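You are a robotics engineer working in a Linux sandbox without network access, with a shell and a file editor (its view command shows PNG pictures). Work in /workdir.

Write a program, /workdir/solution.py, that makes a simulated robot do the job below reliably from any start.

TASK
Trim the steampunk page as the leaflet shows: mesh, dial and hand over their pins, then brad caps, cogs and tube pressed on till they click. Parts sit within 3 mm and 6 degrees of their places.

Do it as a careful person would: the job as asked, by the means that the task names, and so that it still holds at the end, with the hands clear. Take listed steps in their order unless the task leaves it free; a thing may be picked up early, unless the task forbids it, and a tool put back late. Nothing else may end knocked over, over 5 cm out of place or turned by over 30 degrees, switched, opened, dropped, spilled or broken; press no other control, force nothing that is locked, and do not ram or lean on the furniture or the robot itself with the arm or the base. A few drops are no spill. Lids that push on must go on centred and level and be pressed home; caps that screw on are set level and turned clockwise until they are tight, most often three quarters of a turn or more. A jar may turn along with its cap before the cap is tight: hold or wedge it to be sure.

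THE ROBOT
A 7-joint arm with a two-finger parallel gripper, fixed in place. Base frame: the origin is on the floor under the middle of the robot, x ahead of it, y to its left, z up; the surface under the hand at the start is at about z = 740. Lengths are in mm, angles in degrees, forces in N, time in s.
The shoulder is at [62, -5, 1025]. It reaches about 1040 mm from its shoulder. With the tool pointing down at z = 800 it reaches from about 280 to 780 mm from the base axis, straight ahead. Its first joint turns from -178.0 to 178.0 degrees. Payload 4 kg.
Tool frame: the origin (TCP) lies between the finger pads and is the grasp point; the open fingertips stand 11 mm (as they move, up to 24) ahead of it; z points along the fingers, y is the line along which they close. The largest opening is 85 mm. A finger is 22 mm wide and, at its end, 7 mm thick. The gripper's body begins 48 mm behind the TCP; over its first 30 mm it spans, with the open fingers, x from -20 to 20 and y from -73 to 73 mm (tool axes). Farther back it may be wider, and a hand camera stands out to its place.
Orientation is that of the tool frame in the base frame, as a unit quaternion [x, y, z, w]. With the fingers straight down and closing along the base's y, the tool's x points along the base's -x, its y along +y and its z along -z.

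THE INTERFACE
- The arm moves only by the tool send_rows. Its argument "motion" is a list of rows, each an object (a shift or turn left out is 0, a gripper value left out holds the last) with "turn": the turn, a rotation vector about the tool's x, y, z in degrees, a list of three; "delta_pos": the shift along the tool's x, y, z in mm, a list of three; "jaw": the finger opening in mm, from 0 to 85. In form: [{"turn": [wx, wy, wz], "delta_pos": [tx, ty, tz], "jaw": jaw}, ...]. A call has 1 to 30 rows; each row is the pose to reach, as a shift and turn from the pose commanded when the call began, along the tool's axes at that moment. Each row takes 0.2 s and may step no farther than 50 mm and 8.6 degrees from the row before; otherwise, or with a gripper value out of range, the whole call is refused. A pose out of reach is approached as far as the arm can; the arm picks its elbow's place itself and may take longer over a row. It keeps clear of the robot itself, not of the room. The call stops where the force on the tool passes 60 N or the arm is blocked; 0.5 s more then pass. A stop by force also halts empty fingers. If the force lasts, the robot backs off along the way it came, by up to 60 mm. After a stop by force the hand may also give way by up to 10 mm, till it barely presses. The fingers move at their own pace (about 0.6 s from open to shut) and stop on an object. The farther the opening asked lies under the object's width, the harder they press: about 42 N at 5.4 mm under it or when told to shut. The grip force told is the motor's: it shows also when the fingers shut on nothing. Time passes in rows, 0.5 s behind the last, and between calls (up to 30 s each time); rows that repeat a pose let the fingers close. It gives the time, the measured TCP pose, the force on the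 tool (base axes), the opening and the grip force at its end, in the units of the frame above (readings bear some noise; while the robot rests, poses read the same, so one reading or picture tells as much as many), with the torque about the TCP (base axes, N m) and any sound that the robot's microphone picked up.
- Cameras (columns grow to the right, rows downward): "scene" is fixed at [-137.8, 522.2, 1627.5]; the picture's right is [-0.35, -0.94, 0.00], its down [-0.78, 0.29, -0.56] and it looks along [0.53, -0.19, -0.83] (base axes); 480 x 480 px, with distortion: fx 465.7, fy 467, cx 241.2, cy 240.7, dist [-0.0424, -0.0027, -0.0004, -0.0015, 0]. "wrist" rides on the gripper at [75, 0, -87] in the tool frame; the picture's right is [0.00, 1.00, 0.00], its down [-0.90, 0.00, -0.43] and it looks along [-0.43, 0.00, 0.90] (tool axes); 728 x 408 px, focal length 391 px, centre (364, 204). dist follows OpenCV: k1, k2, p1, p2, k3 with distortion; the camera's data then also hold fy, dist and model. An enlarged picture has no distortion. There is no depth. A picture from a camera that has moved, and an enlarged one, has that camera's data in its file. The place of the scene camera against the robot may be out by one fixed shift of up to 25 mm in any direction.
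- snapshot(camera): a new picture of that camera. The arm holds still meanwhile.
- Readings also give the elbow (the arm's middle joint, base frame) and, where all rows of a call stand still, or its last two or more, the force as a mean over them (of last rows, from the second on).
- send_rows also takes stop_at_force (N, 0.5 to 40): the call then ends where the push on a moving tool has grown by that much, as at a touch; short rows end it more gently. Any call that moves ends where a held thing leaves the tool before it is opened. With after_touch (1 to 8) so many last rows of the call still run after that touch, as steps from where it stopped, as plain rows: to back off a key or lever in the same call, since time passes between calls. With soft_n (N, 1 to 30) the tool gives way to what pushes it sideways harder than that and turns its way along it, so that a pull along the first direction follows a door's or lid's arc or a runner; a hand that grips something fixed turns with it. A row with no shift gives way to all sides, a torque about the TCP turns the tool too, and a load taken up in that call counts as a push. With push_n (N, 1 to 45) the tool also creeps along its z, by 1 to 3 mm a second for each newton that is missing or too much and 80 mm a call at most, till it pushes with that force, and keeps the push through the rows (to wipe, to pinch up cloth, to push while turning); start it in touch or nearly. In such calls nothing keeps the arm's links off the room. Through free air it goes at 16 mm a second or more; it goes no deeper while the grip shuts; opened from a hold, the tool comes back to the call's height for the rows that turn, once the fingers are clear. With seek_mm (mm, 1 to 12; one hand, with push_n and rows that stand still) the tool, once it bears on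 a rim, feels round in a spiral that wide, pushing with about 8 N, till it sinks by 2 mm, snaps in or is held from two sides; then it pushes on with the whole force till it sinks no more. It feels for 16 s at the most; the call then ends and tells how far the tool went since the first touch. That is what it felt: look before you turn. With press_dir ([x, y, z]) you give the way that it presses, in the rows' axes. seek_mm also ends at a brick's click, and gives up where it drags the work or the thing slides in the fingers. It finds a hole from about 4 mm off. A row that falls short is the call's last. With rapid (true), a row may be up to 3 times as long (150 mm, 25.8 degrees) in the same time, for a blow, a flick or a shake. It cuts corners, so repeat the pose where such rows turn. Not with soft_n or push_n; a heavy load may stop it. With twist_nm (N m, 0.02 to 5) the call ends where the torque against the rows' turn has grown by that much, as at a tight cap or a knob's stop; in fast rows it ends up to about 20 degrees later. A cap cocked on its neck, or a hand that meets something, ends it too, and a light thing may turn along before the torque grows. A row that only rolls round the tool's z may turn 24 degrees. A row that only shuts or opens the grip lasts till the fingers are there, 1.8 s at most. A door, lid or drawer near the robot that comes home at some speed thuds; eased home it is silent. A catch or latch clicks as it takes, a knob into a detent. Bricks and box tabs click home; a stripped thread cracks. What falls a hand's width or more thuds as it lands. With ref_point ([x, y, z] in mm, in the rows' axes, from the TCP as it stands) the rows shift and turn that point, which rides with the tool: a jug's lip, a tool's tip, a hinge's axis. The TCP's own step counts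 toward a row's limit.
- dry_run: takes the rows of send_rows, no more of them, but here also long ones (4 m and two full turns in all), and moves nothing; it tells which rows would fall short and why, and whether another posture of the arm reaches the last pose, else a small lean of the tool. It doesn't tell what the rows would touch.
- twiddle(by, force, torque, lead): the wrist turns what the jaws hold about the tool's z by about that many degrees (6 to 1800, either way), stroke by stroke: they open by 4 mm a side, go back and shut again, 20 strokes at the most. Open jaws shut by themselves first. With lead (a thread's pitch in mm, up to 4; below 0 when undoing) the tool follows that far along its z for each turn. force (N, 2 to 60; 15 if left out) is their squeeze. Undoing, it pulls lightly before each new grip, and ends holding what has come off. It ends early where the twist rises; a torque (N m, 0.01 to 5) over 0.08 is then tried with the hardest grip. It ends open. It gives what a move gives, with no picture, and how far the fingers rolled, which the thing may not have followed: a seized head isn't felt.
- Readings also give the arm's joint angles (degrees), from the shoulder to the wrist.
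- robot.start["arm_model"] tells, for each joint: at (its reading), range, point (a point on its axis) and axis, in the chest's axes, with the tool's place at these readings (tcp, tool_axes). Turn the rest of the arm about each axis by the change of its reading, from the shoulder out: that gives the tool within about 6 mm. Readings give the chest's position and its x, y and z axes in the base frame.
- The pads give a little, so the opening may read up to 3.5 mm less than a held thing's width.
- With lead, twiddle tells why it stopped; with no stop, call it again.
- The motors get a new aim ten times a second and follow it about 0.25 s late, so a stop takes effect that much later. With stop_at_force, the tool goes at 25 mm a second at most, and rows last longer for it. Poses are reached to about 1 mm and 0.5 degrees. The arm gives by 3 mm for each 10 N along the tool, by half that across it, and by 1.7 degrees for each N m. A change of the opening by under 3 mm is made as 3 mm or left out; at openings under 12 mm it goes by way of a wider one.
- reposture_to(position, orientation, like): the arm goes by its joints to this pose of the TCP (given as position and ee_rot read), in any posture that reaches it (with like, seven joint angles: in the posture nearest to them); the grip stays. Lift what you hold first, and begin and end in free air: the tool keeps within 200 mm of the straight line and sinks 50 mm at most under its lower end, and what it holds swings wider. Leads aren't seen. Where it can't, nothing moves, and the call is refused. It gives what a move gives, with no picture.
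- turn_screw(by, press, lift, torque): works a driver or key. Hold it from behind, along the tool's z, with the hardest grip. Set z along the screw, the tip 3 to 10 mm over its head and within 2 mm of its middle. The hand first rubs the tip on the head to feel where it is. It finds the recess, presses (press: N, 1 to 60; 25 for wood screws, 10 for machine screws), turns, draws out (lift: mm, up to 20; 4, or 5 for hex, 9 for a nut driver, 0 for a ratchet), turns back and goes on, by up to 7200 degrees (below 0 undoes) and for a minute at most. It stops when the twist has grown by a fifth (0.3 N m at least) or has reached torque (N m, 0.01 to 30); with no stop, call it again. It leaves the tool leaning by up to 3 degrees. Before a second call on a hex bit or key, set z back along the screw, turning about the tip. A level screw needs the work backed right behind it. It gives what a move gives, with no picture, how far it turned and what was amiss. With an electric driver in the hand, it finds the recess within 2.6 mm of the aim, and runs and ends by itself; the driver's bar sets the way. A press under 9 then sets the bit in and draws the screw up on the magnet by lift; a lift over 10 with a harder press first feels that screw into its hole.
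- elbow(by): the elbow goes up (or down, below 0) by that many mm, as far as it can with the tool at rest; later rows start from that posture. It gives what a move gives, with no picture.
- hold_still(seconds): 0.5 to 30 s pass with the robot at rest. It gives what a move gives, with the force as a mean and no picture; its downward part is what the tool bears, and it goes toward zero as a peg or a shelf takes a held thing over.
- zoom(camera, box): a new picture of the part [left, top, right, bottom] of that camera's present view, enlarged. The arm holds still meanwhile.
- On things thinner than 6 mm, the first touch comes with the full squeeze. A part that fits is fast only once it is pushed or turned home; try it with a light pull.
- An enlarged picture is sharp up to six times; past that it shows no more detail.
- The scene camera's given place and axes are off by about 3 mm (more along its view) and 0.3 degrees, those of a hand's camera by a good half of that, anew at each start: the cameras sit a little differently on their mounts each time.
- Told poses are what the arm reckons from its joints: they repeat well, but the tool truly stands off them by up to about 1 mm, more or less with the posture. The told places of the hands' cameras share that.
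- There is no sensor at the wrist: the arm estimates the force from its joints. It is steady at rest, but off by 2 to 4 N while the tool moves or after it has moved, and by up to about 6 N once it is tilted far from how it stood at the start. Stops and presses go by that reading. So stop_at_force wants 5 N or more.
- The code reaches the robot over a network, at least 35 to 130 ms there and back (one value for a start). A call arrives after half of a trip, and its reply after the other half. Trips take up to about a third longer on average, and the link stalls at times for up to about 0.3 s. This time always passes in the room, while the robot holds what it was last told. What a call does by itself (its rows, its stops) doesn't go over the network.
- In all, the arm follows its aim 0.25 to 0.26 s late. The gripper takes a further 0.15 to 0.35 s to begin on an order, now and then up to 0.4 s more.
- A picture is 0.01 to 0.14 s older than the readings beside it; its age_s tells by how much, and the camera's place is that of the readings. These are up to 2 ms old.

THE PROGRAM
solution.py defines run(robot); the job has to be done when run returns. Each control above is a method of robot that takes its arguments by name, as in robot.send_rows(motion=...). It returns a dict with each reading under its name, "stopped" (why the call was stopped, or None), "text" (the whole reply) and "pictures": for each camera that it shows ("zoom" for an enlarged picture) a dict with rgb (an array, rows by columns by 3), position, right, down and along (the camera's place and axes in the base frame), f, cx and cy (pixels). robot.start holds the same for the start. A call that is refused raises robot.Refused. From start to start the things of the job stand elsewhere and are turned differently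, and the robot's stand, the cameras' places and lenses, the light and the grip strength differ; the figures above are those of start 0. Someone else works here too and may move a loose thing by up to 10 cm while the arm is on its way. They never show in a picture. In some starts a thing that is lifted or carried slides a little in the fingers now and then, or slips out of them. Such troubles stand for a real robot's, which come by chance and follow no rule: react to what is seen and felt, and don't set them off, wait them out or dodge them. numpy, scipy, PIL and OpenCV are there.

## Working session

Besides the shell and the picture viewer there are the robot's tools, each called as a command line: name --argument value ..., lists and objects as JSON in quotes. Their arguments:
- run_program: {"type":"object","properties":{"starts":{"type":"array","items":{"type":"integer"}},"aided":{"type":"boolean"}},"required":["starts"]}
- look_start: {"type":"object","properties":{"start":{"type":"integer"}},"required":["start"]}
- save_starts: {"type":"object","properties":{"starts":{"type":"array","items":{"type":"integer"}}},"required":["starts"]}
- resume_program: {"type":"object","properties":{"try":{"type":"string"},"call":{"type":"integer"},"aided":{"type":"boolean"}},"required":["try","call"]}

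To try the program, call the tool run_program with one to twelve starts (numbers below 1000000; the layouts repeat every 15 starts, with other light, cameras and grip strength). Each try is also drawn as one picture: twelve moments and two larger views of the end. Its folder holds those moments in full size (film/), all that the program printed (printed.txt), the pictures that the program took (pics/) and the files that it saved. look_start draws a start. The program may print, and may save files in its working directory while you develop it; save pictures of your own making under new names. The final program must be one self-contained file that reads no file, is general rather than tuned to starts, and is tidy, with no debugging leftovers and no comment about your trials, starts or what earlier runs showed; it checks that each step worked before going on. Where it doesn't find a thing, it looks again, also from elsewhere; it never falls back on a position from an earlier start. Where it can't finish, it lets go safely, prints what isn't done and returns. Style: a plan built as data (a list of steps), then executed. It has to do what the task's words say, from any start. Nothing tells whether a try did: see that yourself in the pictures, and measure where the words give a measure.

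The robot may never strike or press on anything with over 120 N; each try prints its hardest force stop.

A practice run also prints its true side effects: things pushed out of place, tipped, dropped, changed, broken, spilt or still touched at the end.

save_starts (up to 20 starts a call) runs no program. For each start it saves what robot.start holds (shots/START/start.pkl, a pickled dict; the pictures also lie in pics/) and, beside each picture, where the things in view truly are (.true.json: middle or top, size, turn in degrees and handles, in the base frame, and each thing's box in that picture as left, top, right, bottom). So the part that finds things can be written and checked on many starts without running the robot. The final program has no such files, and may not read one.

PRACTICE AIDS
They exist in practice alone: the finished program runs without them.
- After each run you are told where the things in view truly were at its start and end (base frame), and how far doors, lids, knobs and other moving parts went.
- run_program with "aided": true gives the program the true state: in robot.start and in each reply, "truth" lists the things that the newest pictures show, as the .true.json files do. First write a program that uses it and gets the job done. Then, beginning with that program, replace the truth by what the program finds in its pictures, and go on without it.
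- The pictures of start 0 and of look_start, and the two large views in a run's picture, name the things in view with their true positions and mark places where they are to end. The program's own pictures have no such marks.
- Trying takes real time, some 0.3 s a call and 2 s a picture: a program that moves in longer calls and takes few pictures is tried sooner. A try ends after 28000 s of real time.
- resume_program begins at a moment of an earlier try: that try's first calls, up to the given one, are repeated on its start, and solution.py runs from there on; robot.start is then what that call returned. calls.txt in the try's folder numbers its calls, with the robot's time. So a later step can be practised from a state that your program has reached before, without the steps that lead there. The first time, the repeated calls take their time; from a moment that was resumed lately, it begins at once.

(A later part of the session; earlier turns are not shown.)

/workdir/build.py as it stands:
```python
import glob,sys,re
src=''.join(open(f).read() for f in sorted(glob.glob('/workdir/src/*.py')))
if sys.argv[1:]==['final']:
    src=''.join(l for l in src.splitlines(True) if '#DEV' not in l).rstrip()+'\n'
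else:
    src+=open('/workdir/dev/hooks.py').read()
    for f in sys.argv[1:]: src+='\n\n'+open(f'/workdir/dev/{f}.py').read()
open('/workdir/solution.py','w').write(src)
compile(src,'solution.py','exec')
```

```bash
cd /workdir && python build.py main && wc -l src/*.py solution.py && cat src/h_fit.py
```

```text
   128 src/a_geo.py
   291 src/b_vis.py
   159 src/c_models.py
    75 src/d_kin.py
   115 src/e_arm.py
   230 src/f_g_ground.py
   102 src/f_h_grip.py
   221 src/g_job.py
   299 src/h_fit.py
  1662 solution.py
  3282 total
# ---------------------------------------------------------------- fitting the parts

@dataclass(eq=False)
class Step:
    part: str
    place: tuple  # on the page
    yaw: float
    entry: float  # how far over its place the part clears its pins or clips
    play: float  # by how many degrees it may be askew before it is turned straight
    click: bool


HAND = Step('hand', (40, 62, 8), 30, 16, 3, False)
PLAN = [Step('mesh', (-50, 35, 0), 0, 10.2, 4, False),
        Step('dial', (40, 62, 0), 0, 24, 4, False),
        HAND,
        Step('cap', (-50, 71, 2.4), 0, 7.8, 180, True),
        Step('cap', (-50, -1, 2.4), 0, 7.8, 180, True),
        HAND,  # it turns freely on its pin, so it is made sure of again before its cap goes on
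        Step('cap', (40, 62, 16), 0, 8, 180, True),
        Step('large cog', (50, -70, 2), 0, 8.2, 3.5, True),
        Step('middle cog', (16.4, -36.4, 2), 0, 8.2, 3.5, True),
        Step('small cog', (44.7, -16.6, 2), 0, 8.2, 3.5, True),
        Step('tube', (-46, -88, 11.2), 0, 7, 180, True)]


class Fitter(Bench):
    """Takes parts up, puts them on the page and presses them home."""

    def __init__(self, robot):
        super().__init__(robot)
        self.fitted = {}  # the part that has been put on for each step

    def seat(self, step, page=None):
        return (self.page if page is None else page) @ pose(turn('z', step.yaw) @ self.kinds[step.part].rest, step.place)

    def take(self, thing, grip, lift=True):
        """Picks the thing up; it is looked at once more from just above."""
        arm, kind = self.arm, thing.kind
        self.travel(self.above(thing.T @ grip.hold @ shift(z=-12)), 85)
        view = arm.snap(thing.middle, kind.field)
        T = fit(kind.shape, [view], thing.T, 1.6, spread=(0.6, 0.6, 0.2, 0.3, 0.3, 1))
        print('   pre %.2f' % agreement(kind.shape, [view], T), offset(thing.T, T).round(1))  #DEV
        if agreement(kind.shape, [view], T) < 0.3:
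            raise Trouble('it has moved')
        thing.T = kind.nearest(T, thing.T)
        at = thing.T @ grip.hold
        thing.tried.append(at)
        arm.jaws(grip.opening)
        if arm.creep([at @ shift(z=-12), at @ shift(z=-5), at]):
            if arm.misses(at, 2.5):
                raise Trouble('the fingers met something')
            arm.line(shift(z=0.3) @ arm.aim)
        arm.jaws(grip.width - kind.squeeze)
        print('   gripped', offset(at, arm.T).round(1), arm.width, arm.reply['grasp_force'], arm.reply['contact_force'])  #DEV
        if not arm.gripping() or abs(arm.width - grip.width + 0.5) > 3:
            raise Trouble('the fingers missed it')
        inside = inv(arm.T) @ thing.T
        inside[1, 3] = inv(grip.hold)[1, 3]
        self.carry(thing, inside)
        if lift:
            arm.line(shift(z=8) @ arm.aim, 3)
            self.rise()
            self.mind_load()
        thing.tried.clear()

    def carry(self, thing, inside):
        """Notes that the thing is in the fingers at that pose of the tool frame."""
        self.held, self.inside, self.load = thing, inside, apply(inside, thing.kind.points)

    def gauge(self):
        """Sees how the held thing sits in the fingers."""
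        arm, kind = self.arm, self.held.kind
        before = arm.T @ self.inside
        score, T = locate_held(kind, arm.snap(apply(before, kind.shape.middle), 0.9 * kind.field), before)
        print('   gauge %.2f' % score, ((inv(arm.T) @ T)[:3, 3] - self.inside[:3, 3]).round(1), offset(before, T)[3:].round(1))  #DEV
        if score < 0.3:
            raise Trouble('it sits badly in the fingers')
        self.carry(self.held, inv(arm.T) @ T)

    def sight_page(self):
        """The page's pose as the hand camera sees it from here."""
        view = self.arm.snap()
        for thing in self.things:
            view.hide(apply(self.arm.T @ self.inside if thing is self.held else thing.T, thing.kind.points))
        page = fit(self.artwork, [view], self.page, 2.5, spread=(1.5, 1.5, 0.3, 0.02, 0.02, 0.2))
        print('   page %.2f' % agreement(self.artwork, [view], page), offset(self.page, page).round(1))  #DEV
        return page

    def let_go(self):
        """Opens the fingers a little and draws them away."""
        arm = self.arm
        arm.jaws(arm.width + 7)
        if self.held:
            self.held.T = arm.T @ self.inside
        self.held, self.load = None, np.zeros((0, 3))
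        arm.line(arm.aim @ shift(z=-12), 5)
        self.rise()

    def put_on(self, step, grip):
        """Lowers the held part over its pins or into its clips and lets it go."""
        arm, kind = self.arm, self.held.kind
        hover = shift(z=step.entry + 12) @ grip.seat @ inv(self.inside)
        self.travel(self.above(hover))
        for attempt in range(4):
            arm.creep([hover, hover])
            self.mind_load()
            self.gauge()
            home = kind.nearest(self.seat(step, self.sight_page()), arm.T @ self.inside) @ inv(self.inside)
            hover = shift(z=step.entry + 8) @ home
            short = np.clip(0.5 - self.ground().clearance(home, hand_points(arm.width), -1), -0.3, 4.5)
            arm.line(hover, 5)
            self.mind_load()
            arm.creep([shift(z=step.entry + 2) @ home, shift(z=short) @ home])
            self.mind_load()
            left = arm.T[2, 3] - home[2, 3]
            print('   down', (arm.T[:3, 3] - home[:3, 3]).round(1), arm.reply['contact_force'])  #DEV
            if left < max(3.5, step.entry - 5, short + 1.5):
                return self.let_go()
            arm.line(hover, 5)
        raise Trouble('it did not go onto its place')

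    def spare_seats(self, thing):
        """Ways to set the thing down on a bare spot of the board, each with its cost."""
        kind, ground = thing.kind, self.ground(thing)
        disc = np.vstack([np.c_[circle(r), np.zeros(72)] for r in np.arange(2, kind.shape.radius + 28, 4)])
        spots = [self.page @ shift(x, y, BOARD) for x in range(-280, 281, 10) for y in range(-110, 111, 10) if abs(x) > 130]
        spots = np.array([T for T in spots if 420 < norm(T[:2, 3]) < 680])
        rough = np.abs(ground.clearance(spots, disc)) + np.abs(ground.clearance(spots @ shift(x=0.1), disc, 2))
        spot = spots[np.argmin(200 * rough + norm(spots[:, :3, 3] - thing.middle, axis=1)), :3, 3]
        ways = [(kind.rest, 0)] + [(turn('z', -side) @ turn('x', tilt) @ turn('z', side) @ kind.rest, cost)
                                   for tilt, cost in kind.topples for side in range(0, 360, 20)
                                   if tilt < max(50, slant(thing.T[:3, 2]) - 35)]
        if norm(spot - thing.middle) > 25:
            ways.append((thing.T[:3, :3], 3.5))
        seats = []
        for (R, cost), yaw in itertools.product(ways, range(0, 360, 90)):
            R = turn('z', yaw + bearing(spot)) @ R
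            seats.append((pose(R, spot - (R @ kind.shape.middle) * (1, 1, 0) - (0, 0, (kind.points @ R[2]).min())), cost, 2.0))
        return seats

    def put_aside(self, seat):
        """Sets the held part down on the board."""
        arm = self.arm
        self.travel(self.above(seat @ inv(self.inside)))
        with contextlib.suppress(Trouble):
            self.gauge()
        rest = shift(z=self.page[2, 3] + BOARD - apply(arm.aim, self.load)[:, 2].min()) @ arm.aim
        arm.creep([shift(z=8) @ rest, rest])
        self.mind_load()
        self.let_go()

    def make_safe(self):
        """After a mishap: leaves the fingers empty and in free air."""
        with contextlib.suppress(Trouble):
            if self.held:
                self.held.T = self.arm.T @ self.inside
                seats = self.spare_seats(self.held)
                self.put_aside(max((s[0] for s in seats), key=lambda T: np.trace(T[:3, :3].T @ self.held.T[:3, :3])))
        if self.arm.gripping() or self.held:
            self.let_go()
        self.rise()

    def fetch(self, step):
        """Gets a part for the step into the fingers. One that lies awkwardly is first set down
        somewhere better."""
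        kind = self.kinds[step.part]
        seats = [(self.seat(step) @ S, 0, 3.5) for S in kind.same]
        for _ in range(4):
            thing = self.find(kind)
            ground = self.ground(thing)
            grip = choose_grip(thing, seats, ground, self.kin, 5)
            spare = None if grip else choose_grip(thing, self.spare_seats(thing), ground, self.kin, 9)
            if not spare:
                grip = grip or choose_grip(thing, seats, ground, self.kin, 9)
                if not grip:
                    break
                self.take(thing, grip)
                return grip
            self.take(thing, spare)
            self.put_aside(spare.seat)
        raise Trouble('there is no way to take it')

    def press(self, step):
        """Presses on the part with the shut fingertips, harder and harder, until it clicks."""
        arm, kind, seat = self.arm, self.kinds[step.part], self.seat(step)
        top = np.r_[seat[:2, 3], apply(seat, kind.points)[:, 2].max() + fingertip(0)]
        poses = [pose(down(bearing(self.page[:3, 0]) + yaw), top) for yaw in (0, 180)]
        at = min(poses, key=lambda T: self.kin.strain(self.kin.posture(T)) + norm(offset(arm.T, T)[3:]) / 180)
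        self.travel(self.above(at), 0)
        arm.creep([shift(z=8) @ at, shift(z=-3) @ at])
        print('   touch', (arm.T[:3, 3] - top).round(1), arm.reply['contact_force'])  #DEV
        across = np.zeros(3)
        for force in (10, 18, 26, 33, 39, 45, 50, 55):
            if arm.clicks > 0:
                break
            arm.push(force, across)
            across = 0.12 * np.array(arm.reply['contact_force']) * (1, 1, 0)
            print('   push', force, (arm.T[:3, 3] - top).round(1), arm.reply['contact_force'])  #DEV
        arm.push(2)
        print('   eased', (arm.T[:3, 3] - top).round(1), arm.reply['contact_force'])  #DEV
        arm.line(shift(z=10) @ arm.aim, 4)
        self.rise()

    def check(self, step, thing, mm, degrees):
        """Looks whether the thing is on its place within mm, and whether it is set right within degrees."""
        kind, seat, views = thing.kind, self.seat(step), []
        over = [t for t in self.things if t.placed and t is not thing and t.T[2, 3] > seat[2, 3] + 1 and norm(t.middle - thing.middle) < 40]
        for more in self.close_ups(apply(seat, kind.shape.middle), max(100, kind.field)):
            views += more
            page = fit(self.artwork, views, self.page, 1.6, spread=(1, 1, 0.3, 0.02, 0.02, 0.1))
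            for other, view in itertools.product(over, more):
                view.hide(apply(other.T, other.kind.points))
            seat = self.seat(step, page)
            score, thing.T = locate_seated(kind, views, seat)
            off, askew = thing.T[:3, 3] - seat[:3, 3], offset(seat, thing.T)[3:]
            print('   check %.2f' % score, off.round(1), askew.round(1), offset(self.page, page)[:3].round(1), np.round(sorted(merit(kind.shape, views, thing.T @ S) for S in kind.twins)[-2:], 2))  #DEV
            there = score > 0.4 and max(norm(off[:2]), abs(off[2]) - 0.7) < mm and norm(askew[:2]) < 9
            if there and abs(askew[2]) < degrees:
                return True, True
        return there, False

    def straighten(self, step, thing):
        """Turns a part that is on its pin, but askew, to its angle."""
        arm, seat = self.arm, thing.kind.nearest(self.seat(step), thing.T)
        grip = choose_grip(thing, [(seat, 0, 0)], self.ground(thing), self.kin, 6)
        if not grip:
            raise Trouble('there is no way to turn it')
        self.take(thing, grip, lift=False)
        self.gauge()
        now = arm.aim @ self.inside
        arm.line(now @ pose(turn('z', offset(now, seat)[5])) @ inv(self.inside))
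        self.let_go()

    def do(self, step):
        """Does what is still to be done of the step, and checks it."""
        if step not in self.fitted:
            grip = self.fetch(step)
            thing, self.arm.clicks = self.held, 0
            self.put_on(step, grip)
            self.fitted[step], thing.placed, thing.clicked = thing, True, self.arm.clicks > 0
        thing = self.fitted[step]
        if not thing.clicked:
            there, straight = self.check(step, thing, 2.2, step.play)
            if there and not straight:
                self.straighten(step, thing)
                there, straight = self.check(step, thing, 2.2, step.play + 1)
            if not there:
                thing.placed = False
                del self.fitted[step]
            if not straight:
                raise Trouble('it does not sit right')
        if step.click and not thing.clicked:
            self.arm.clicks = 0
            self.press(step)
            thing.clicked = self.arm.clicks > 0
            if not thing.clicked:
                raise Trouble('it did not click home')
        self.duds = []
        if not any(self.on_page(t) for t in self.things if not t.placed):
            self.glances[1:] = [self.glance()]

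    def insist(self, step):
        """Does the step, and after a mishap starts it again from how things then lie."""
        for tries_left in reversed(range(7)):
            try:
                return self.do(step)
            except Trouble as trouble:
                print('TROUBLE', trouble)  #DEV
                self.make_safe()
                if not tries_left:
                    raise Trouble(f'{step.part}: {trouble}') from trouble

    def wind_up(self):
        """Checks all that was fitted and takes the hand away. Returns the steps that are done."""
        done = []
        with contextlib.suppress(Trouble, self.robot.Refused):
            if self.page is not None:
                self.make_safe()
                for step, thing in self.fitted.items():
                    if thing.clicked == step.click and all(self.check(step, thing, 3, 6)):
                        done.append(step)
                self.glance()
        return done


def run(robot):
    fitter = Fitter(robot)
    try:
        fitter.find_page()
        for step in PLAN:
            print('==', step.part, fitter.arm.reply['t'], round(time.process_time()))  #DEV
            fitter.insist(step)
    except (Trouble, robot.Refused) as trouble:
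        print('Stopped:', trouble)
    print('== final', fitter.arm.reply['t'], round(time.process_time()))  #DEV
    done = fitter.wind_up()
    left = [step.part for step in dict.fromkeys(PLAN) if step not in done]
    print('Not done: ' + ', '.join(left) if left else 'The page is trimmed.')
```

```bash
cd /workdir && cat src/g_job.py
```

```text
# ---------------------------------------------------------------- looking about

class Bench:
    """What is known of the table, and the ways to move over it and look at it."""

    def __init__(self, robot):
        self.robot, self.arm = robot, Arm(robot)
        self.kin, self.kinds, self.artwork = self.arm.kin, make_kinds(), page_shape()
        self.page, self.leaflet = None, [(-330, 165), (330, 165)]
        self.things, self.held, self.load = [], None, np.zeros((0, 3))
        self.glances, self.duds = [], []

    def ground(self, without=None):
        return Ground(self.page, self.leaflet, [t for t in self.things if t is not without and t is not self.held])

    def above(self, T):
        """The pose straight over T at which the fingers and their load pass over everything."""
        points = np.vstack([hand_points(min(self.arm.width, 20), self.arm.width), self.load])
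        return shift(z=max(0, self.page[2, 3] + CRUISE - apply(T, points)[:, 2].min())) @ T

    def rise(self):
        raised = self.above(self.arm.aim)
        if self.arm.misses(raised, 4):
            self.arm.line(raised, 15)

    def travel(self, goal, jaw=None):
        """Takes the hand through free air to the goal."""
        arm, q = self.arm, self.kin.posture(goal)
        if q is None:
            raise Trouble('out of reach')
        self.rise()
        self.mind_load()
        ground, points = self.ground(), np.vstack([hand_points(max(arm.width, jaw or 0)), self.load])
        start, end = arm.aim[:3, 3], goal[:3, 3]
        turns = Rot.from_matrix([self.kin.forward(arm.q + s * (q - arm.q))[0][:3, :3] for s in np.linspace(0, 1, 13)])
        sweep = np.degrees((turns[:-1].inv() * turns[1:]).magnitude()).max() * 12
        for detour in (0, 20, 40, 80, 140):
            bulge = detour * unit(apply(self.page, (0, -60, 200)) - (start + end) / 2)
            n = math.ceil(max(1, sweep / 6.5, (norm(end - start) + 3.2 * detour) / 42))
            path = np.array([pose(self.kin.forward(arm.q + s * (q - arm.q))[0][:3, :3], start + s * (end - start) + bulge * math.sin(math.pi * s))
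                             for s in np.arange(1, n) / n] + [goal] * 2)
            if ground.clearance(path, points, 5).min() > min(10, ground.clearance(np.array([arm.T, goal]), points, 5).min() - 1):
                break
        stopped = arm.follow(list(path), jaw)
        if detour or stopped or arm.misses(goal, 2): print('      travel', n, detour, offset(goal, arm.T).round(1), np.degrees(arm.q - q).round(), stopped)  #DEV
        self.mind_load()
        if not stopped and arm.misses(goal, 3):
            arm.line(shift(z=70) @ arm.aim)
            arm.reposture(shift(z=70) @ goal, q)
            arm.line(goal, 20)
            print('      reposture', offset(goal, arm.T).round(1), np.degrees(arm.q - q).round())  #DEV
        elif abs(arm.q[2]) > math.radians(35):
            print('      elbow', np.degrees(arm.q).round(), arm.reply['elbow'], end=' ')  #DEV
            arm.note(self.robot.elbow(by=150), goal)
            print(offset(goal, arm.T).round(1), np.degrees(arm.q).round(), arm.reply['elbow'])  #DEV
        self.mind_load()
        if arm.misses(goal, 3):
            raise Trouble('the hand did not get there')

    def mind_load(self):
        if self.held and not self.arm.gripping():
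            self.things.remove(self.held)
            self.held, self.load = None, np.zeros((0, 3))
            raise Trouble('it slipped out of the fingers')

    def stances(self, point, distance, sides=(0,), yaws=None, tilt=0):
        """Tool poses of one orientation from which the hand camera sees the point, one for each
        of the angles off to its side."""
        ground, points = self.ground(), hand_points(85)
        outward, now, best = bearing(point), bearing(-self.arm.T[:3, 0]), None
        for lean in (0, 15, -15, 30):
            for yaw in outward + np.arange(60, 301, 30) if yaws is None else yaws:
                R = turn('z', outward) @ turn('y', -lean) @ down(yaw - outward, tilt)
                rays = [R @ self.arm.camera[:3, :3] @ unit(np.array([math.tan(math.radians(s)), -0.2, 1])) for s in sides]
                poses = [pose(R, point - distance * ray - R @ self.arm.camera[:3, 3]) for ray in rays]
                postures = [self.kin.posture(T) for T in poses]
                if ground.clearance(np.array(poses), points, 8).min() > 8 and all(q is not None for q in postures):
                    cost = max(map(self.kin.strain, postures)) + abs(lean) / 15 + abs((yaw - now + 180) % 360 - 180) / 120
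                    if best is None or cost < best[0]:
                        best = cost, poses
            if best is not None and best[0] < 1 + abs(lean) / 15:
                break
        if best is None:
            raise Trouble('no place to look from')
        return sorted(best[1], key=lambda T: norm(T[:3, 3] - self.arm.T[:3, 3]))

    def look(self, point, distance, field=None, **how):
        views = []
        for T in self.stances(point, distance, **how):
            self.travel(T, 85)
            views.append(self.arm.snap(point, field))
        return views

    def find_page(self):
        """Looks from high up where the scene camera suggests, then all round."""
        guesses = [T[:2, 3] for T in spot_page(View(self.robot.snapshot(camera='scene')['pictures']['scene']))]
        for at in guesses[:1] + [polar(r, a) for r in (540, 440) for a in (45, 20, 70, -5, -30, -55, 95, -80)]:
            goal = pose(down(bearing(at)), (*(unit(at) * np.clip(norm(at) - 130, 330, 560)), TABLE_TOP + 340))
            q = self.kin.posture(goal)
            if q is not None:
                with contextlib.suppress(Trouble):
                    self.arm.reposture(goal, q)
                    score, T = locate_page(self.artwork, self.arm.snap())
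                    if score > 0.35:
                        self.page = T
                        return self.calibrate()
        raise Trouble('the page was not found')

    def calibrate(self):
        """Finds the page's exact pose and how the hand camera sits on its mount."""
        views, back = [], bearing(self.page[:3, 3]) + 180
        for yaw, tilt, distance in ((-110, -25, 200), (-70, 25, 190), (0, -5, 220), (70, 25, 190), (110, -25, 200)):
            views += self.look(self.page[:3, 3], distance, yaws=[back + yaw, back + 0.7 * yaw], tilt=tilt)
        found = []
        for v in views:
            score, T = search(self.artwork, [v], self.page[:3, 3], [self.page[:3, :3] @ turn('z', a) for a in (-1, 0, 1)], 20, 1.0)[0]
            T = fit(self.artwork, [v], T, 4, spread=(8, 8, 5, .5, .5, 2))
            if agreement(self.artwork, [v], T) > 0.55:
                points, target, normal, weight = v.match(self.artwork, T, 2)
                found.append((v, *(a[weight > 0.3] for a in (points, target, normal))))

        def misses(x):
            out = [x[:6] / (2, 2, 3, .2, .2, .2), Rot.from_matrix((self.page @ nudge(x[6:12]))[:3, :3]).as_euler('xyz', degrees=True)[:2] / 0.05, x[12:] / 0.15]
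            for (v, points, target, normal), stray in zip(found, x[12:].reshape(-1, 3)):
                uv = v.project(apply(self.page @ nudge(x[6:12]), points) + stray, v.told @ nudge(x[:6]))
                out.append(((uv - target) * normal).sum(1))
            return np.concatenate(out)

        x = least_squares(misses, np.zeros(12 + 3 * len(found)), loss='soft_l1').x
        if len(found) < 4 or np.abs(x[12:]).max() > 2:
            raise Trouble('the views of the page do not agree')
        self.arm.mount, self.page = nudge(x[:6]), self.page @ nudge(x[6:12])
        print('calibrated', x[:6].round(2), self.page[:3, 3].round(2), Rot.from_matrix(self.page[:3, :3]).as_euler('xyz', degrees=True).round(2), np.abs(x[12:]).max().round(2), [len(f[1]) for f in found])  #DEV

    def glance(self):
        """The page from straight above, always seen from the same place."""
        return Survey(self.look(self.page[:3, 3], 350, 215, yaws=[bearing(self.page[:3, 0])], tilt=-20), self.page)

    def survey(self, wide=False):
        """Looks over the board, the table round it and the page, and lists the loose parts anew."""
        yaw, views = bearing(self.page[:3, 0]), []
        stations = [(x, 0) for x in range(-340, 341, 170)]
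        if wide:
            stations = [(-340, 150), (-500, 150), (-500, -30)] + stations + [(500, -30), (500, 150), (340, 150)]
        for at in stations[::-1 if apply(inv(self.page), self.arm.T[:3, 3])[0] > 0 else 1]:
            with contextlib.suppress(Trouble):
                views += self.look(apply(self.page, (*at, 0)), 390, 255, yaws=[yaw, yaw + 180], tilt=-10)
        if not self.glances:
            bare = apply(self.page, [(x, y, BOARD) for x in np.r_[-300:-110:10, 120:310:10] for y in range(-140, 141, 10)])
            self.arm.wood[:] = np.median(np.vstack([v.sample(uv)[v.shows(uv)] for v in views for uv in [v.project(bare)]]), 0)
        table, page = Survey(views, self.page), self.glance()
        self.glances = self.glances or [page]
        page.compare(self.glances[0 if wide else -1])
        self.leaflet = table.leaflet()
        table.blank(box(191, 255))
        self.things = [t for t in self.things if t.placed]
        for thing in self.things if wide else []:
            page.explain(thing)
        ground, hunches = self.ground(), []
        for kind in self.kinds.values():
            found = table.seek(kind, ground) + page.seek(kind, ground, 0.4) if self.lacks(kind) else []
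            found = [(score - 0.3 * sum(d.kind is kind and norm(d.middle - thing.middle) < 11 for d in self.duds), thing)
                     for score, thing in found]
            for score, thing in sorted(found, key=lambda f: -f[0]):
                if score < 0.3:
                    hunches.append((score, thing))
                elif self.admit(thing, [t for t in self.things if t.kind is kind]):
                    table.explain(thing)
                    page.explain(thing)
                    print('  seen', kind.name, '%.2f' % score, apply(inv(self.page), thing.middle).round())  #DEV
        for score, thing in sorted(hunches, key=lambda f: -f[0]):
            if self.admit(thing, [t for t in self.things if not t.placed or t.kind is thing.kind]): print('  hunch', thing.kind.name, '%.2f' % score, apply(inv(self.page), thing.middle).round())  #DEV
            self.admit(thing, [t for t in self.things if not t.placed or t.kind is thing.kind])

    def lacks(self, kind):
        return sum(t.kind is kind for t in self.things) < kind.count

    def admit(self, thing, rivals):
        """Lists the thing if one of its kind is lacking and none of the rivals lies there."""
        free = all(norm(thing.middle - t.middle) > 0.5 * max(22, t.kind.shape.radius, thing.kind.shape.radius) for t in rivals)
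        if free and self.lacks(thing.kind):
            self.things.append(thing)
        return thing in self.things

    def close_ups(self, point, field):
        """Yields two close views of the point from different sides, then two more from another quarter."""
        yield self.look(point, 180, field, sides=(-24, 24))
        now = bearing(-self.arm.T[:3, 0])
        with contextlib.suppress(Trouble):
            yield self.look(point, 180, field, sides=(-24, 24), yaws=now + np.arange(60, 301, 30))

    def inspect(self, thing):
        """Looks closely at a loose part; says whether it is there."""
        kind, centre, best = thing.kind, thing.middle, 0
        for views in self.close_ups(centre, kind.field):
            score, T = locate(kind, views, centre, self.ground(thing))
            print('  close', kind.name, '%.2f' % score, apply(inv(self.page), apply(T, kind.shape.middle)).round(1), 'tilt %.0f' % slant(T[:3, 2]))  #DEV
            if score > max(best, 0.35):
                best, thing.T = score, T
            if not 0.1 < score < 0.55:
                break
        if not best:
            self.things.remove(thing)
            self.duds.append(thing)
        return best > 0

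    def find(self, kind):
        """A loose part of this kind, seen from close by; one that lies on the page comes first."""
        for wide in (False, False, False, True, True, True):
            if wide or any(map(self.lacks, self.kinds.values())):
                self.survey(wide)
            loose = [t for t in self.things if t.kind is kind and not t.placed]
            for thing in sorted(loose, key=lambda t: not self.on_page(t))[:1]:
                if self.inspect(thing):
                    return thing
        raise Trouble('it was not found')

    def on_page(self, thing):
        return (np.abs(apply(inv(self.page), thing.middle)[:2]) < (108, 140)).all()
```

```bash
cd /workdir && cat src/a_geo.py src/b_vis.py
```

```text
"""Trims the steampunk page: finds page and parts by their edges, then fits the parts one by one.

Poses are 4 x 4 matrices in mm. The page's frame has its origin in the middle of its printed face,
x to the right, y towards its top and z up. A part's frame has its origin at the foot of its bore.
"""
import contextlib
import itertools
import math
from dataclasses import dataclass, field

import cv2
import numpy as np
from numpy.linalg import inv, norm
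from scipy import ndimage
from scipy.optimize import least_squares
from scipy.spatial.transform import Rotation as Rot


class Trouble(Exception):
    """A step did not work."""


# ---------------------------------------------------------------- geometry

def pose(R=np.eye(3), t=(0, 0, 0)):
    T = np.eye(4)
    T[:3, :3], T[:3, 3] = R, t
    return T


def turn(axis, degrees):
    return Rot.from_euler(axis, degrees, degrees=True).as_matrix()


def shift(x=0, y=0, z=0):
    return pose(t=(x, y, z))


def nudge(x):
    """The pose for a shift (mm) and a rotation vector (degrees)."""
    return pose(Rot.from_rotvec(x[3:6], degrees=True).as_matrix(), x[:3])


def offset(A, B):
    """Shift and rotation vector from pose A to pose B, in A's axes."""
    D = inv(A) @ B
    return np.r_[D[:3, 3], Rot.from_matrix(D[:3, :3]).as_rotvec(degrees=True)]


def between(A, B, step):
    """Poses on the straight way from A to B, at most step mm and 7 degrees apart."""
    x = offset(A, B)
    n = max(1, math.ceil(norm(x[:3]) / step), math.ceil(norm(x[3:]) / 7))
    return [A @ nudge(x * k / n) for k in range(1, n + 1)]


def apply(T, points):
    return np.asarray(points, float) @ T[:3, :3].T + T[:3, 3]


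def unit(v):
    return v / (norm(v, axis=-1, keepdims=True) + 1e-12)


def bearing(v):
    return math.degrees(math.atan2(v[1], v[0]))


def slant(v):
    """The angle between unit vectors and straight up."""
    return np.degrees(np.arccos(np.clip(v[..., 2], -1, 1)))


def swing(a, b):
    """The least rotation that takes the unit vector a to b."""
    axis = np.cross(a, b)
    return Rot.from_rotvec(unit(axis) * math.atan2(norm(axis), a @ b)).as_matrix()


def down(yaw, tilt=0):
    """Fingers down, the hand camera looking towards yaw; tilt leans the fingers that way."""
    return turn('z', yaw) @ turn('y', -tilt) @ np.diag([-1., 1., -1.])


def polar(radius, degrees):
    a = np.radians(degrees)
    return np.stack([radius * np.cos(a), radius * np.sin(a)], -1)


def circle(radius, centre=(0, 0)):
    return polar(radius, np.arange(0, 360, 5.0)) + centre


def box(width, depth, centre=(0, 0), corner=0.0):
    out = []
    for k, sign in enumerate([(1, 1), (-1, 1), (-1, -1), (1, -1)]):
        arc = polar(corner, 90 * k + np.linspace(0, 90, 5 if corner else 1))
        out.append(arc + np.array(sign) * (width / 2 - corner, depth / 2 - corner))
    return np.vstack(out) + centre


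def spin(outline, degrees, centre=(0, 0)):
    return outline @ turn('z', degrees)[:2, :2].T + centre


def gear(teeth, tip, root, phase=0.26, wider=0.0):
    at = (np.arange(teeth)[:, None] + phase + np.array([-.26, -.12, .12, .26, .5])) * 360 / teeth
    at += np.degrees(wider / tip) * np.array([-1, -1, 1, 1, 0])
    return polar(np.array([root, tip, tip, root, root]), at).reshape(-1, 2)


def windows(spokes, inner, outer, width):
    out = []
    for k in range(spokes):
        arcs = []
        for r in (outer, inner):
            gap = np.degrees(np.arcsin(width / 2 / r))
            arcs.append(polar(r, k * 360 / spokes + np.linspace(gap, 360 / spokes - gap, 9)))
        out.append(np.vstack([arcs[0], arcs[1][::-1]]))
    return out


def skin(low, high, step):
    """Points on the faces of a box."""
    grid = np.stack(np.meshgrid(*[np.linspace(a, b, math.ceil((b - a) / step) + 1) for a, b in zip(low, high)]), -1).reshape(-1, 3)
    return grid[(np.isclose(grid, low) | np.isclose(grid, high)).any(1)]


# ---------------------------------------------------------------- seeing

class Shape:
    """A rigid thing as the edges that a camera may see and the space that it fills."""
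    CELL = 0.25

    def __init__(self, step):
        self.step = step
        self.marks = np.zeros((0, 7))
        self.barrels, self.slabs, self.cells = [], [], None
        self.middle, self.sketches = np.zeros(3), {}
        self.colour, self.spots = None, None

    def line(self, outline, z, shade=0, closed=True):
        """An edge at the height z; shade is 1 where its inside is darker, -1 where lighter."""
        p = np.vstack([outline, outline[:1]]) if closed else np.asarray(outline, float)
        run = np.r_[0, np.cumsum(norm(np.diff(p, axis=0), axis=1))]
        n = max(1, round(run[-1] / self.step))
        s = (np.arange(n) + .5) * run[-1] / n
        before, here, after = (np.c_[np.interp(s + d, run, p[:, 0]), np.interp(s + d, run, p[:, 1]), np.full(n, z)]
                               for d in (-.25, 0, .25))
        straight = norm(after - before, axis=1) > 0.48
        self.marks = np.vstack([self.marks, np.c_[here, unit(after - before), np.full(n, shade)][straight]])
        return self

    def plate(self, outlines, z0, z1):
        """A flat piece: its outer outline, then those of its holes."""
        for o in outlines:
            self.line(o, z0).line(o, z1)
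        self.slabs.append((outlines, z0, z1))
        return self

    def lathe(self, profile, rings=(), bore=0.0, centre=(0, 0)):
        """A round piece from (radius, height) pairs; rings are the pairs that show as edges."""
        for (r0, z0), (r1, z1) in zip(profile, profile[1:]):
            if r0 == r1:
                self.barrels.append((np.array(centre, float), r0, z0, z1))
            cuts = np.linspace(0, 1, 2 if r0 == r1 else 6)
            for a, b in zip(cuts, cuts[1:]):
                rim = circle(min(r0 + (r1 - r0) * a, r0 + (r1 - r0) * b), centre)
                self.slabs.append(([rim] + ([circle(bore, centre)] if bore else []), z0 + (z1 - z0) * a, z0 + (z1 - z0) * b))
        for r, z in rings:
            self.line(circle(r, centre), z)
        return self

    def fill(self):
        corners = np.vstack([np.c_[o[0], np.full(len(o[0]), z)] for o, z0, z1 in self.slabs for z in (z0, z1)])
        self.low, self.high = corners.min(0), corners.max(0)
        self.middle = (self.low + self.high) / 2
        self.radius = norm(corners - self.middle, axis=1).max()
        self.origin = self.low - 2 * self.CELL
        nx, ny, nz = np.ceil((self.high - self.origin) / self.CELL).astype(int) + 3
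        self.cells = np.zeros((nz, ny, nx), bool)
        heights = self.origin[2] + np.arange(nz) * self.CELL
        for outlines, z0, z1 in self.slabs:
            mask = np.zeros((ny, nx), np.uint8)
            cv2.fillPoly(mask, [np.round((o - self.origin[:2]) / self.CELL * 16).astype(np.int32) for o in outlines], 1, shift=4)
            self.cells[(heights >= z0 - 1e-6) & (heights <= z1 + 1e-6)] |= mask > 0
        self.cells = ndimage.binary_erosion(self.cells)
        return self

    def paint(self, colour, z0, z1, radius=99.0):
        """Names the colour that the thing has between two heights."""
        p = np.random.default_rng(0).uniform(self.low, self.high, (20000, 3))
        p = p[self.inside(p) & (p[:, 2] > z0) & (p[:, 2] < z1) & (norm(p[:, :2], axis=1) < radius)]
        along = np.linspace(p[:, 0].min(), p[:, 0].max(), 44)[2:-2]
        self.colour, self.spots = colour, p[np.abs(p[:, :1] - along).argmin(0)]
        return self

    def inside(self, p):
        i = np.clip(np.round((p - self.origin) / self.CELL).astype(int), 0, np.array(self.cells.shape[::-1]) - 1)
        return self.cells[i[..., 2], i[..., 1], i[..., 0]]

    def edges(self, eye):
        """The edge marks (point, direction, shade) that show from the eye, in the thing's frame."""
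        marks = [self.marks]
        for centre, r, z0, z1 in self.barrels:
            d = eye[:2] - centre
            if np.hypot(*d) > 3 * r:
                for side in (-1, 1):
                    x, y = centre + polar(r, np.degrees(math.atan2(d[1], d[0]) + side * math.acos(r / np.hypot(*d))))
                    marks += [[x, y, z, 0, 0, 1, 0] for z in np.arange(z0 + self.step / 2, z1, self.step)]
        marks = np.vstack(marks)
        if self.cells is not None:
            marks = marks[~self.inside(marks[:, None, :3] + unit(eye - marks[:, :3])[:, None] * SIGHT[:, None]).any(1)]
        return marks

    def sketch(self, eye):
        """A sample of the edge marks that show from about that direction."""
        key = tuple(np.round(4 * unit(eye - self.middle)))
        if key not in self.sketches:
            self.sketches[key] = np.random.default_rng(0).permutation(self.edges(self.middle + 200 * unit(np.array(key))))[:160]
        return self.sketches[key]


SIGHT = np.r_[0.4:3:0.4, 3:20:1.0]  # steps along a line of sight
COLOUR = 0.3  # the weight of colour beside edges


class View:
    """A picture and the pose of its camera."""

    def __init__(self, pic, mount=np.eye(4), wood=(205, 160, 108)):
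        self.rgb, self.wood = np.ascontiguousarray(pic['rgb']), np.asarray(wood, float)
        self.told = pose(Rot.from_matrix(np.array([pic['right'], pic['down'], pic['along']]).T).as_matrix(), pic['position'])
        self.T = self.told @ mount
        self.f = np.array([pic['f'], pic.get('fy', pic['f'])], float)
        self.c = np.array([pic['cx'], pic['cy']], float) - 0.5
        self.size = np.array(self.rgb.shape[1::-1])
        if np.any(pic.get('dist', 0)):
            K = np.array([[self.f[0], 0, self.c[0]], [0, self.f[1], self.c[1]], [0, 0, 1]])
            self.rgb = cv2.undistort(self.rgb, K, np.array(pic['dist'], float))
        self.blocked = np.zeros(self.rgb.shape[:2], np.uint8)
        self.blurs = {}
        self.tool, self.gap = None, 0  # a held part shows between the fingers

    def project(self, points, T=None):
        T = self.T if T is None else T
        d = (np.asarray(points, float) - T[:3, 3]) @ T[:3, :3]
        return self.c + self.f * d[..., :2] / np.maximum(d[..., 2:], 1)

    def cast(self, uv, z):
        """Where the pixels' rays meet the level z."""
        uv = np.asarray(uv, float)
        d = np.concatenate([(uv - self.c) / self.f, np.ones(uv.shape[:-1] + (1,))], -1) @ self.T[:3, :3].T
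        return self.T[:3, 3] + d * (z - self.T[2, 3]) / np.minimum(d[..., 2:], -1e-3)

    def scale(self, point):
        """Pixels per mm at the point."""
        return self.f[0] / max(1, (point - self.T[:3, 3]) @ self.T[:3, 2])

    def frames(self, uv):
        return ((uv > 2) & (uv < self.size - 3)).all(-1)

    def shows(self, uv):
        i = np.clip(np.round(uv).astype(int), 0, self.size - 1)
        return self.frames(uv) & (self.blocked[i[..., 1], i[..., 0]] == 0)

    def hide(self, points):
        """Leaves out the patch of the picture that the points span."""
        cv2.fillConvexPoly(self.blocked, cv2.convexHull(np.round(self.project(points)).astype(np.int32)), 1)

    def smooth(self, sigma):
        if sigma not in self.blurs:
            self.blurs[sigma] = cv2.GaussianBlur(self.rgb.astype(np.float32), (0, 0), sigma)
        return self.blurs[sigma]

    def sample(self, uv, sigma=1.0):
        flat = np.asarray(uv, np.float32).reshape(len(uv), -1, 2)
        return cv2.remap(self.smooth(sigma), flat, None, cv2.INTER_LINEAR, borderMode=cv2.BORDER_REPLICATE).reshape(np.shape(uv)[:-1] + (3,))

    def tint(self, rgb, name):
        """How surely, 0 to 1, these colours are of the named sort; the board's wood is the reference."""
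        r, g, b = np.moveaxis(np.log(rgb / self.wood + 0.08), -1, 0)
        return np.clip({'red': 4 * (r + b - 2 * g - 0.25), 'teal': 4 * (g - r - 0.35), 'grey': 7 * (b - r - 0.16),
                        'tan': 8 * (0.3 - b + r), 'dark': np.maximum(7 * (b - r - 0.16), -4 * (r + 0.8))}[name], 0, 1)

    def outline(self, shape, T):
        """The shape's edge marks in view at the pose T, their pixels and their normals."""
        marks = shape.edges(apply(inv(T), self.T[:3, 3]))
        uv = self.project(apply(T, marks[:, :3]))
        along = unit(self.project(apply(T, marks[:, :3] + 0.1 * marks[:, 3:6])) - uv)
        ok = self.shows(uv)
        if self.tool is not None:
            ok |= self.frames(uv) & (np.abs(apply(inv(self.tool) @ T, marks[:, :3])[:, 1]) < self.gap / 2)
        return marks[ok], uv[ok], along[ok, ::-1] * (1, -1)

    def match(self, shape, T, reach):
        """For the shape's edge points the picture's edges within reach (pixels) and their weights."""
        marks, uv, normal = self.outline(shape, T)
        points = marks[:, :3]
        if not len(points):
            return points, uv, normal, np.zeros(0)
        step = max(0.5, reach / 10)
        s = np.arange(-round(reach / step) - 2, round(reach / step) + 3) * step
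        side = normal[:, ::-1] * (1, -1)
        line = uv[:, None] + s[:, None] * normal[:, None]
        sigma = 0.8 if reach < 6 else 1.5
        left, mid, right = (self.sample(line + k * sigma * side[:, None], sigma) for k in (-1, 0, 1))
        slope = ((left + mid + right)[:, 2:] - (left + mid + right)[:, :-2]) / (6 * step)
        across = norm(slope, axis=-1)
        along = norm(right - left, axis=-1)[:, 1:-1] / (2 * sigma)
        g, s = across[:, 1:-1], s[2:-2]
        peak = (g >= across[:, :-2]) & (g > across[:, 2:]) & (along[:, 1:-1] < 0.7 * g)
        peak &= slope[:, 1:-1].sum(-1) * marks[:, 6:] <= 0
        strength = g / (g + 4.0)
        k = np.argmax(peak * strength * np.exp(-0.7 * (s / reach) ** 2), 1)
        n = np.arange(len(k))
        a, b, c = across[n, k], across[n, k + 1], across[n, k + 2]
        shift = s[k] + step * np.clip(0.5 * (a - c) / np.minimum(a - 2 * b + c, -1e-6), -1, 1)
        return points, uv + shift[:, None] * normal, normal, peak[n, k] * strength[n, k] ** 2


def fit(shape, views, T, reach=3.0, prior=None, spread=None):
    """The pose near T at which the shape's edges lie on those in the views. reach is how far off
    T may be (mm); spread says how far (mm, degrees, in the thing's axes) it may differ from prior."""
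    prior = T if prior is None else prior
    stiff = 1 / np.array((20, 20, 20, 40, 40, 40) if spread is None else spread, float)
    for mm in [r for r in (6, 4, 2.5, 1.6, 1.0, 0.6) if r <= reach] + [0.4, 0.25]:
        found = []
        for v in views:
            px = max(1.5, mm * v.scale(T[:3, 3]))
            found.append((v, px) + v.match(shape, T, px))
        for _ in range(3):
            H, b = np.diag(stiff ** 2), -stiff ** 2 * offset(prior, T)
            for v, px, points, target, normal, weight in found:
                if not len(points):
                    continue
                C = inv(v.T) @ T
                d = apply(C, points)
                miss = ((v.c + v.f * d[:, :2] / d[:, 2:] - target) * normal).sum(1)
                pull = normal * v.f / d[:, 2:]
                g = np.c_[pull, -(pull * d[:, :2]).sum(1) / d[:, 2]] @ C[:3, :3]
                J = np.c_[g, np.radians(np.cross(points, g))]
                w = weight / (1 + (miss / (0.35 * px)) ** 2) ** 2 / (0.7 * px) ** 2
                H, b = H + J.T @ (J * w[:, None]), b - J.T @ (w * miss)
            T = T @ nudge(np.linalg.solve(H, b))
    return T


def agreement(shape, views, T):
    """The share of the shape's edges, 0 to 1, that the views show where the pose T puts them."""
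    total = count = 0
    for v in views:
        px = max(1.2, 0.25 * v.scale(T[:3, 3]))
        points, target, normal, weight = v.match(shape, T, px)
        total, count = total + np.minimum(1, 2 * weight).sum(), count + len(points)
    return total / max(count, 0.15 * len(shape.marks))


class Chart:
    """A view redrawn from above round a point, as how clearly an edge of each direction shows."""
    BINS = 12

    def __init__(self, shape, view, centre, reach, cell):
        self.shape, self.eye, self.centre, self.cell = shape, view.T[:3, 3], centre, cell
        self.n, self.m = math.ceil(1.3 * shape.radius / cell), math.ceil(reach / cell)
        axis = np.arange(-2 * (self.n + self.m), 2 * (self.n + self.m) + 1) * cell / 2
        uv = view.project(centre + np.stack(np.meshgrid(axis, axis, 0, indexing='ij'), -1)[:, :, 0])
        rgb = view.sample(uv, max(0.6, round(0.3 * cell * view.scale(centre), 1)))
        gx, gy = np.gradient(np.sqrt(rgb + 8), axis=(0, 1))
        xx, yy, xy = (gx * gx).sum(-1), (gy * gy).sum(-1), (gx * gy).sum(-1)
        weight = cv2.erode(view.shows(uv).astype(np.uint8), None) / (xx + yy + 0.015)
        a, b = (cv2.GaussianBlur(f * weight, (0, 0), 1.2)[::2, ::2] for f in (xx - yy, 2 * xy))
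        layers = [-a * math.cos(t) - b * math.sin(t) for t in np.arange(self.BINS) * 2 * np.pi / self.BINS]
        if shape.colour:
            layers.append(view.tint(rgb[::2, ::2], shape.colour))
        self.patches = np.lib.stride_tricks.sliding_window_view(np.float32(layers), (2 * self.m + 1,) * 2, axis=(1, 2))

    def flatten(self, p):
        return (self.eye + (p - self.eye) * (self.centre[2] - self.eye[2]) / (p[:, 2:] - self.eye[2]) - self.centre)[:, :2]

    def gather(self, layer, p):
        i = np.clip(np.round(p / self.cell).astype(int) + self.n, 0, 2 * self.n)
        return self.patches[layer, i[:, 0], i[:, 1]].sum(0) / len(p)

    def best(self, R):
        """The best score of the shape in this attitude, and where its middle then seems to be."""
        T = pose(R, self.centre - R @ self.shape.middle)
        marks = self.shape.sketch((self.eye - T[:3, 3]) @ R)
        p = self.flatten(apply(T, marks[:, :3]))
        d = self.flatten(apply(T, marks[:, :3] + marks[:, 3:6])) - p
        score = self.gather(np.round(np.arctan2(d[:, 1], d[:, 0]) / np.pi * self.BINS).astype(int) % self.BINS, p)
        if self.shape.colour:
            score += COLOUR * (self.gather(self.BINS, self.flatten(apply(T, self.shape.spots))) - 1)
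        k = np.unravel_index(score.argmax(), score.shape)
        return score[k], self.centre + np.r_[np.array(k) - self.m, 0] * self.cell


def search(shape, views, centre, attitudes, reach, cell):
    """For each attitude the score and pose at which the shape suits the views best; best first."""
    charts, found = [Chart(shape, v, centre, reach, cell) for v in views], []
    for R in attitudes:
        scores, spots = zip(*(c.best(R) for c in charts))
        middle, apart = spots[0], 0
        if len(charts) > 1:
            across = [np.eye(3) - np.outer(ray, ray) for ray in (unit(s - c.eye) for s, c in zip(spots, charts))]
            middle = np.linalg.solve(sum(across), sum(A @ s for A, s in zip(across, spots)))
            apart = norm(across[0] @ (middle - spots[0])) + max(0, abs(middle[2] - centre[2]) - 12)
        found.append((np.mean(scores) - 0.03 * apart, pose(R, middle - R @ shape.middle)))
    return sorted(found, key=lambda f: -f[0])


def merit(shape, views, T):
    """How well the views bear out the shape's edges and colour at the pose T."""
    if not shape.colour:
        return agreement(shape, views, T)
    tint = np.mean([v.tint(v.sample(v.project(apply(T, shape.spots))), shape.colour) for v in views])
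    return agreement(shape, views, T) + COLOUR * (tint - 1)
```

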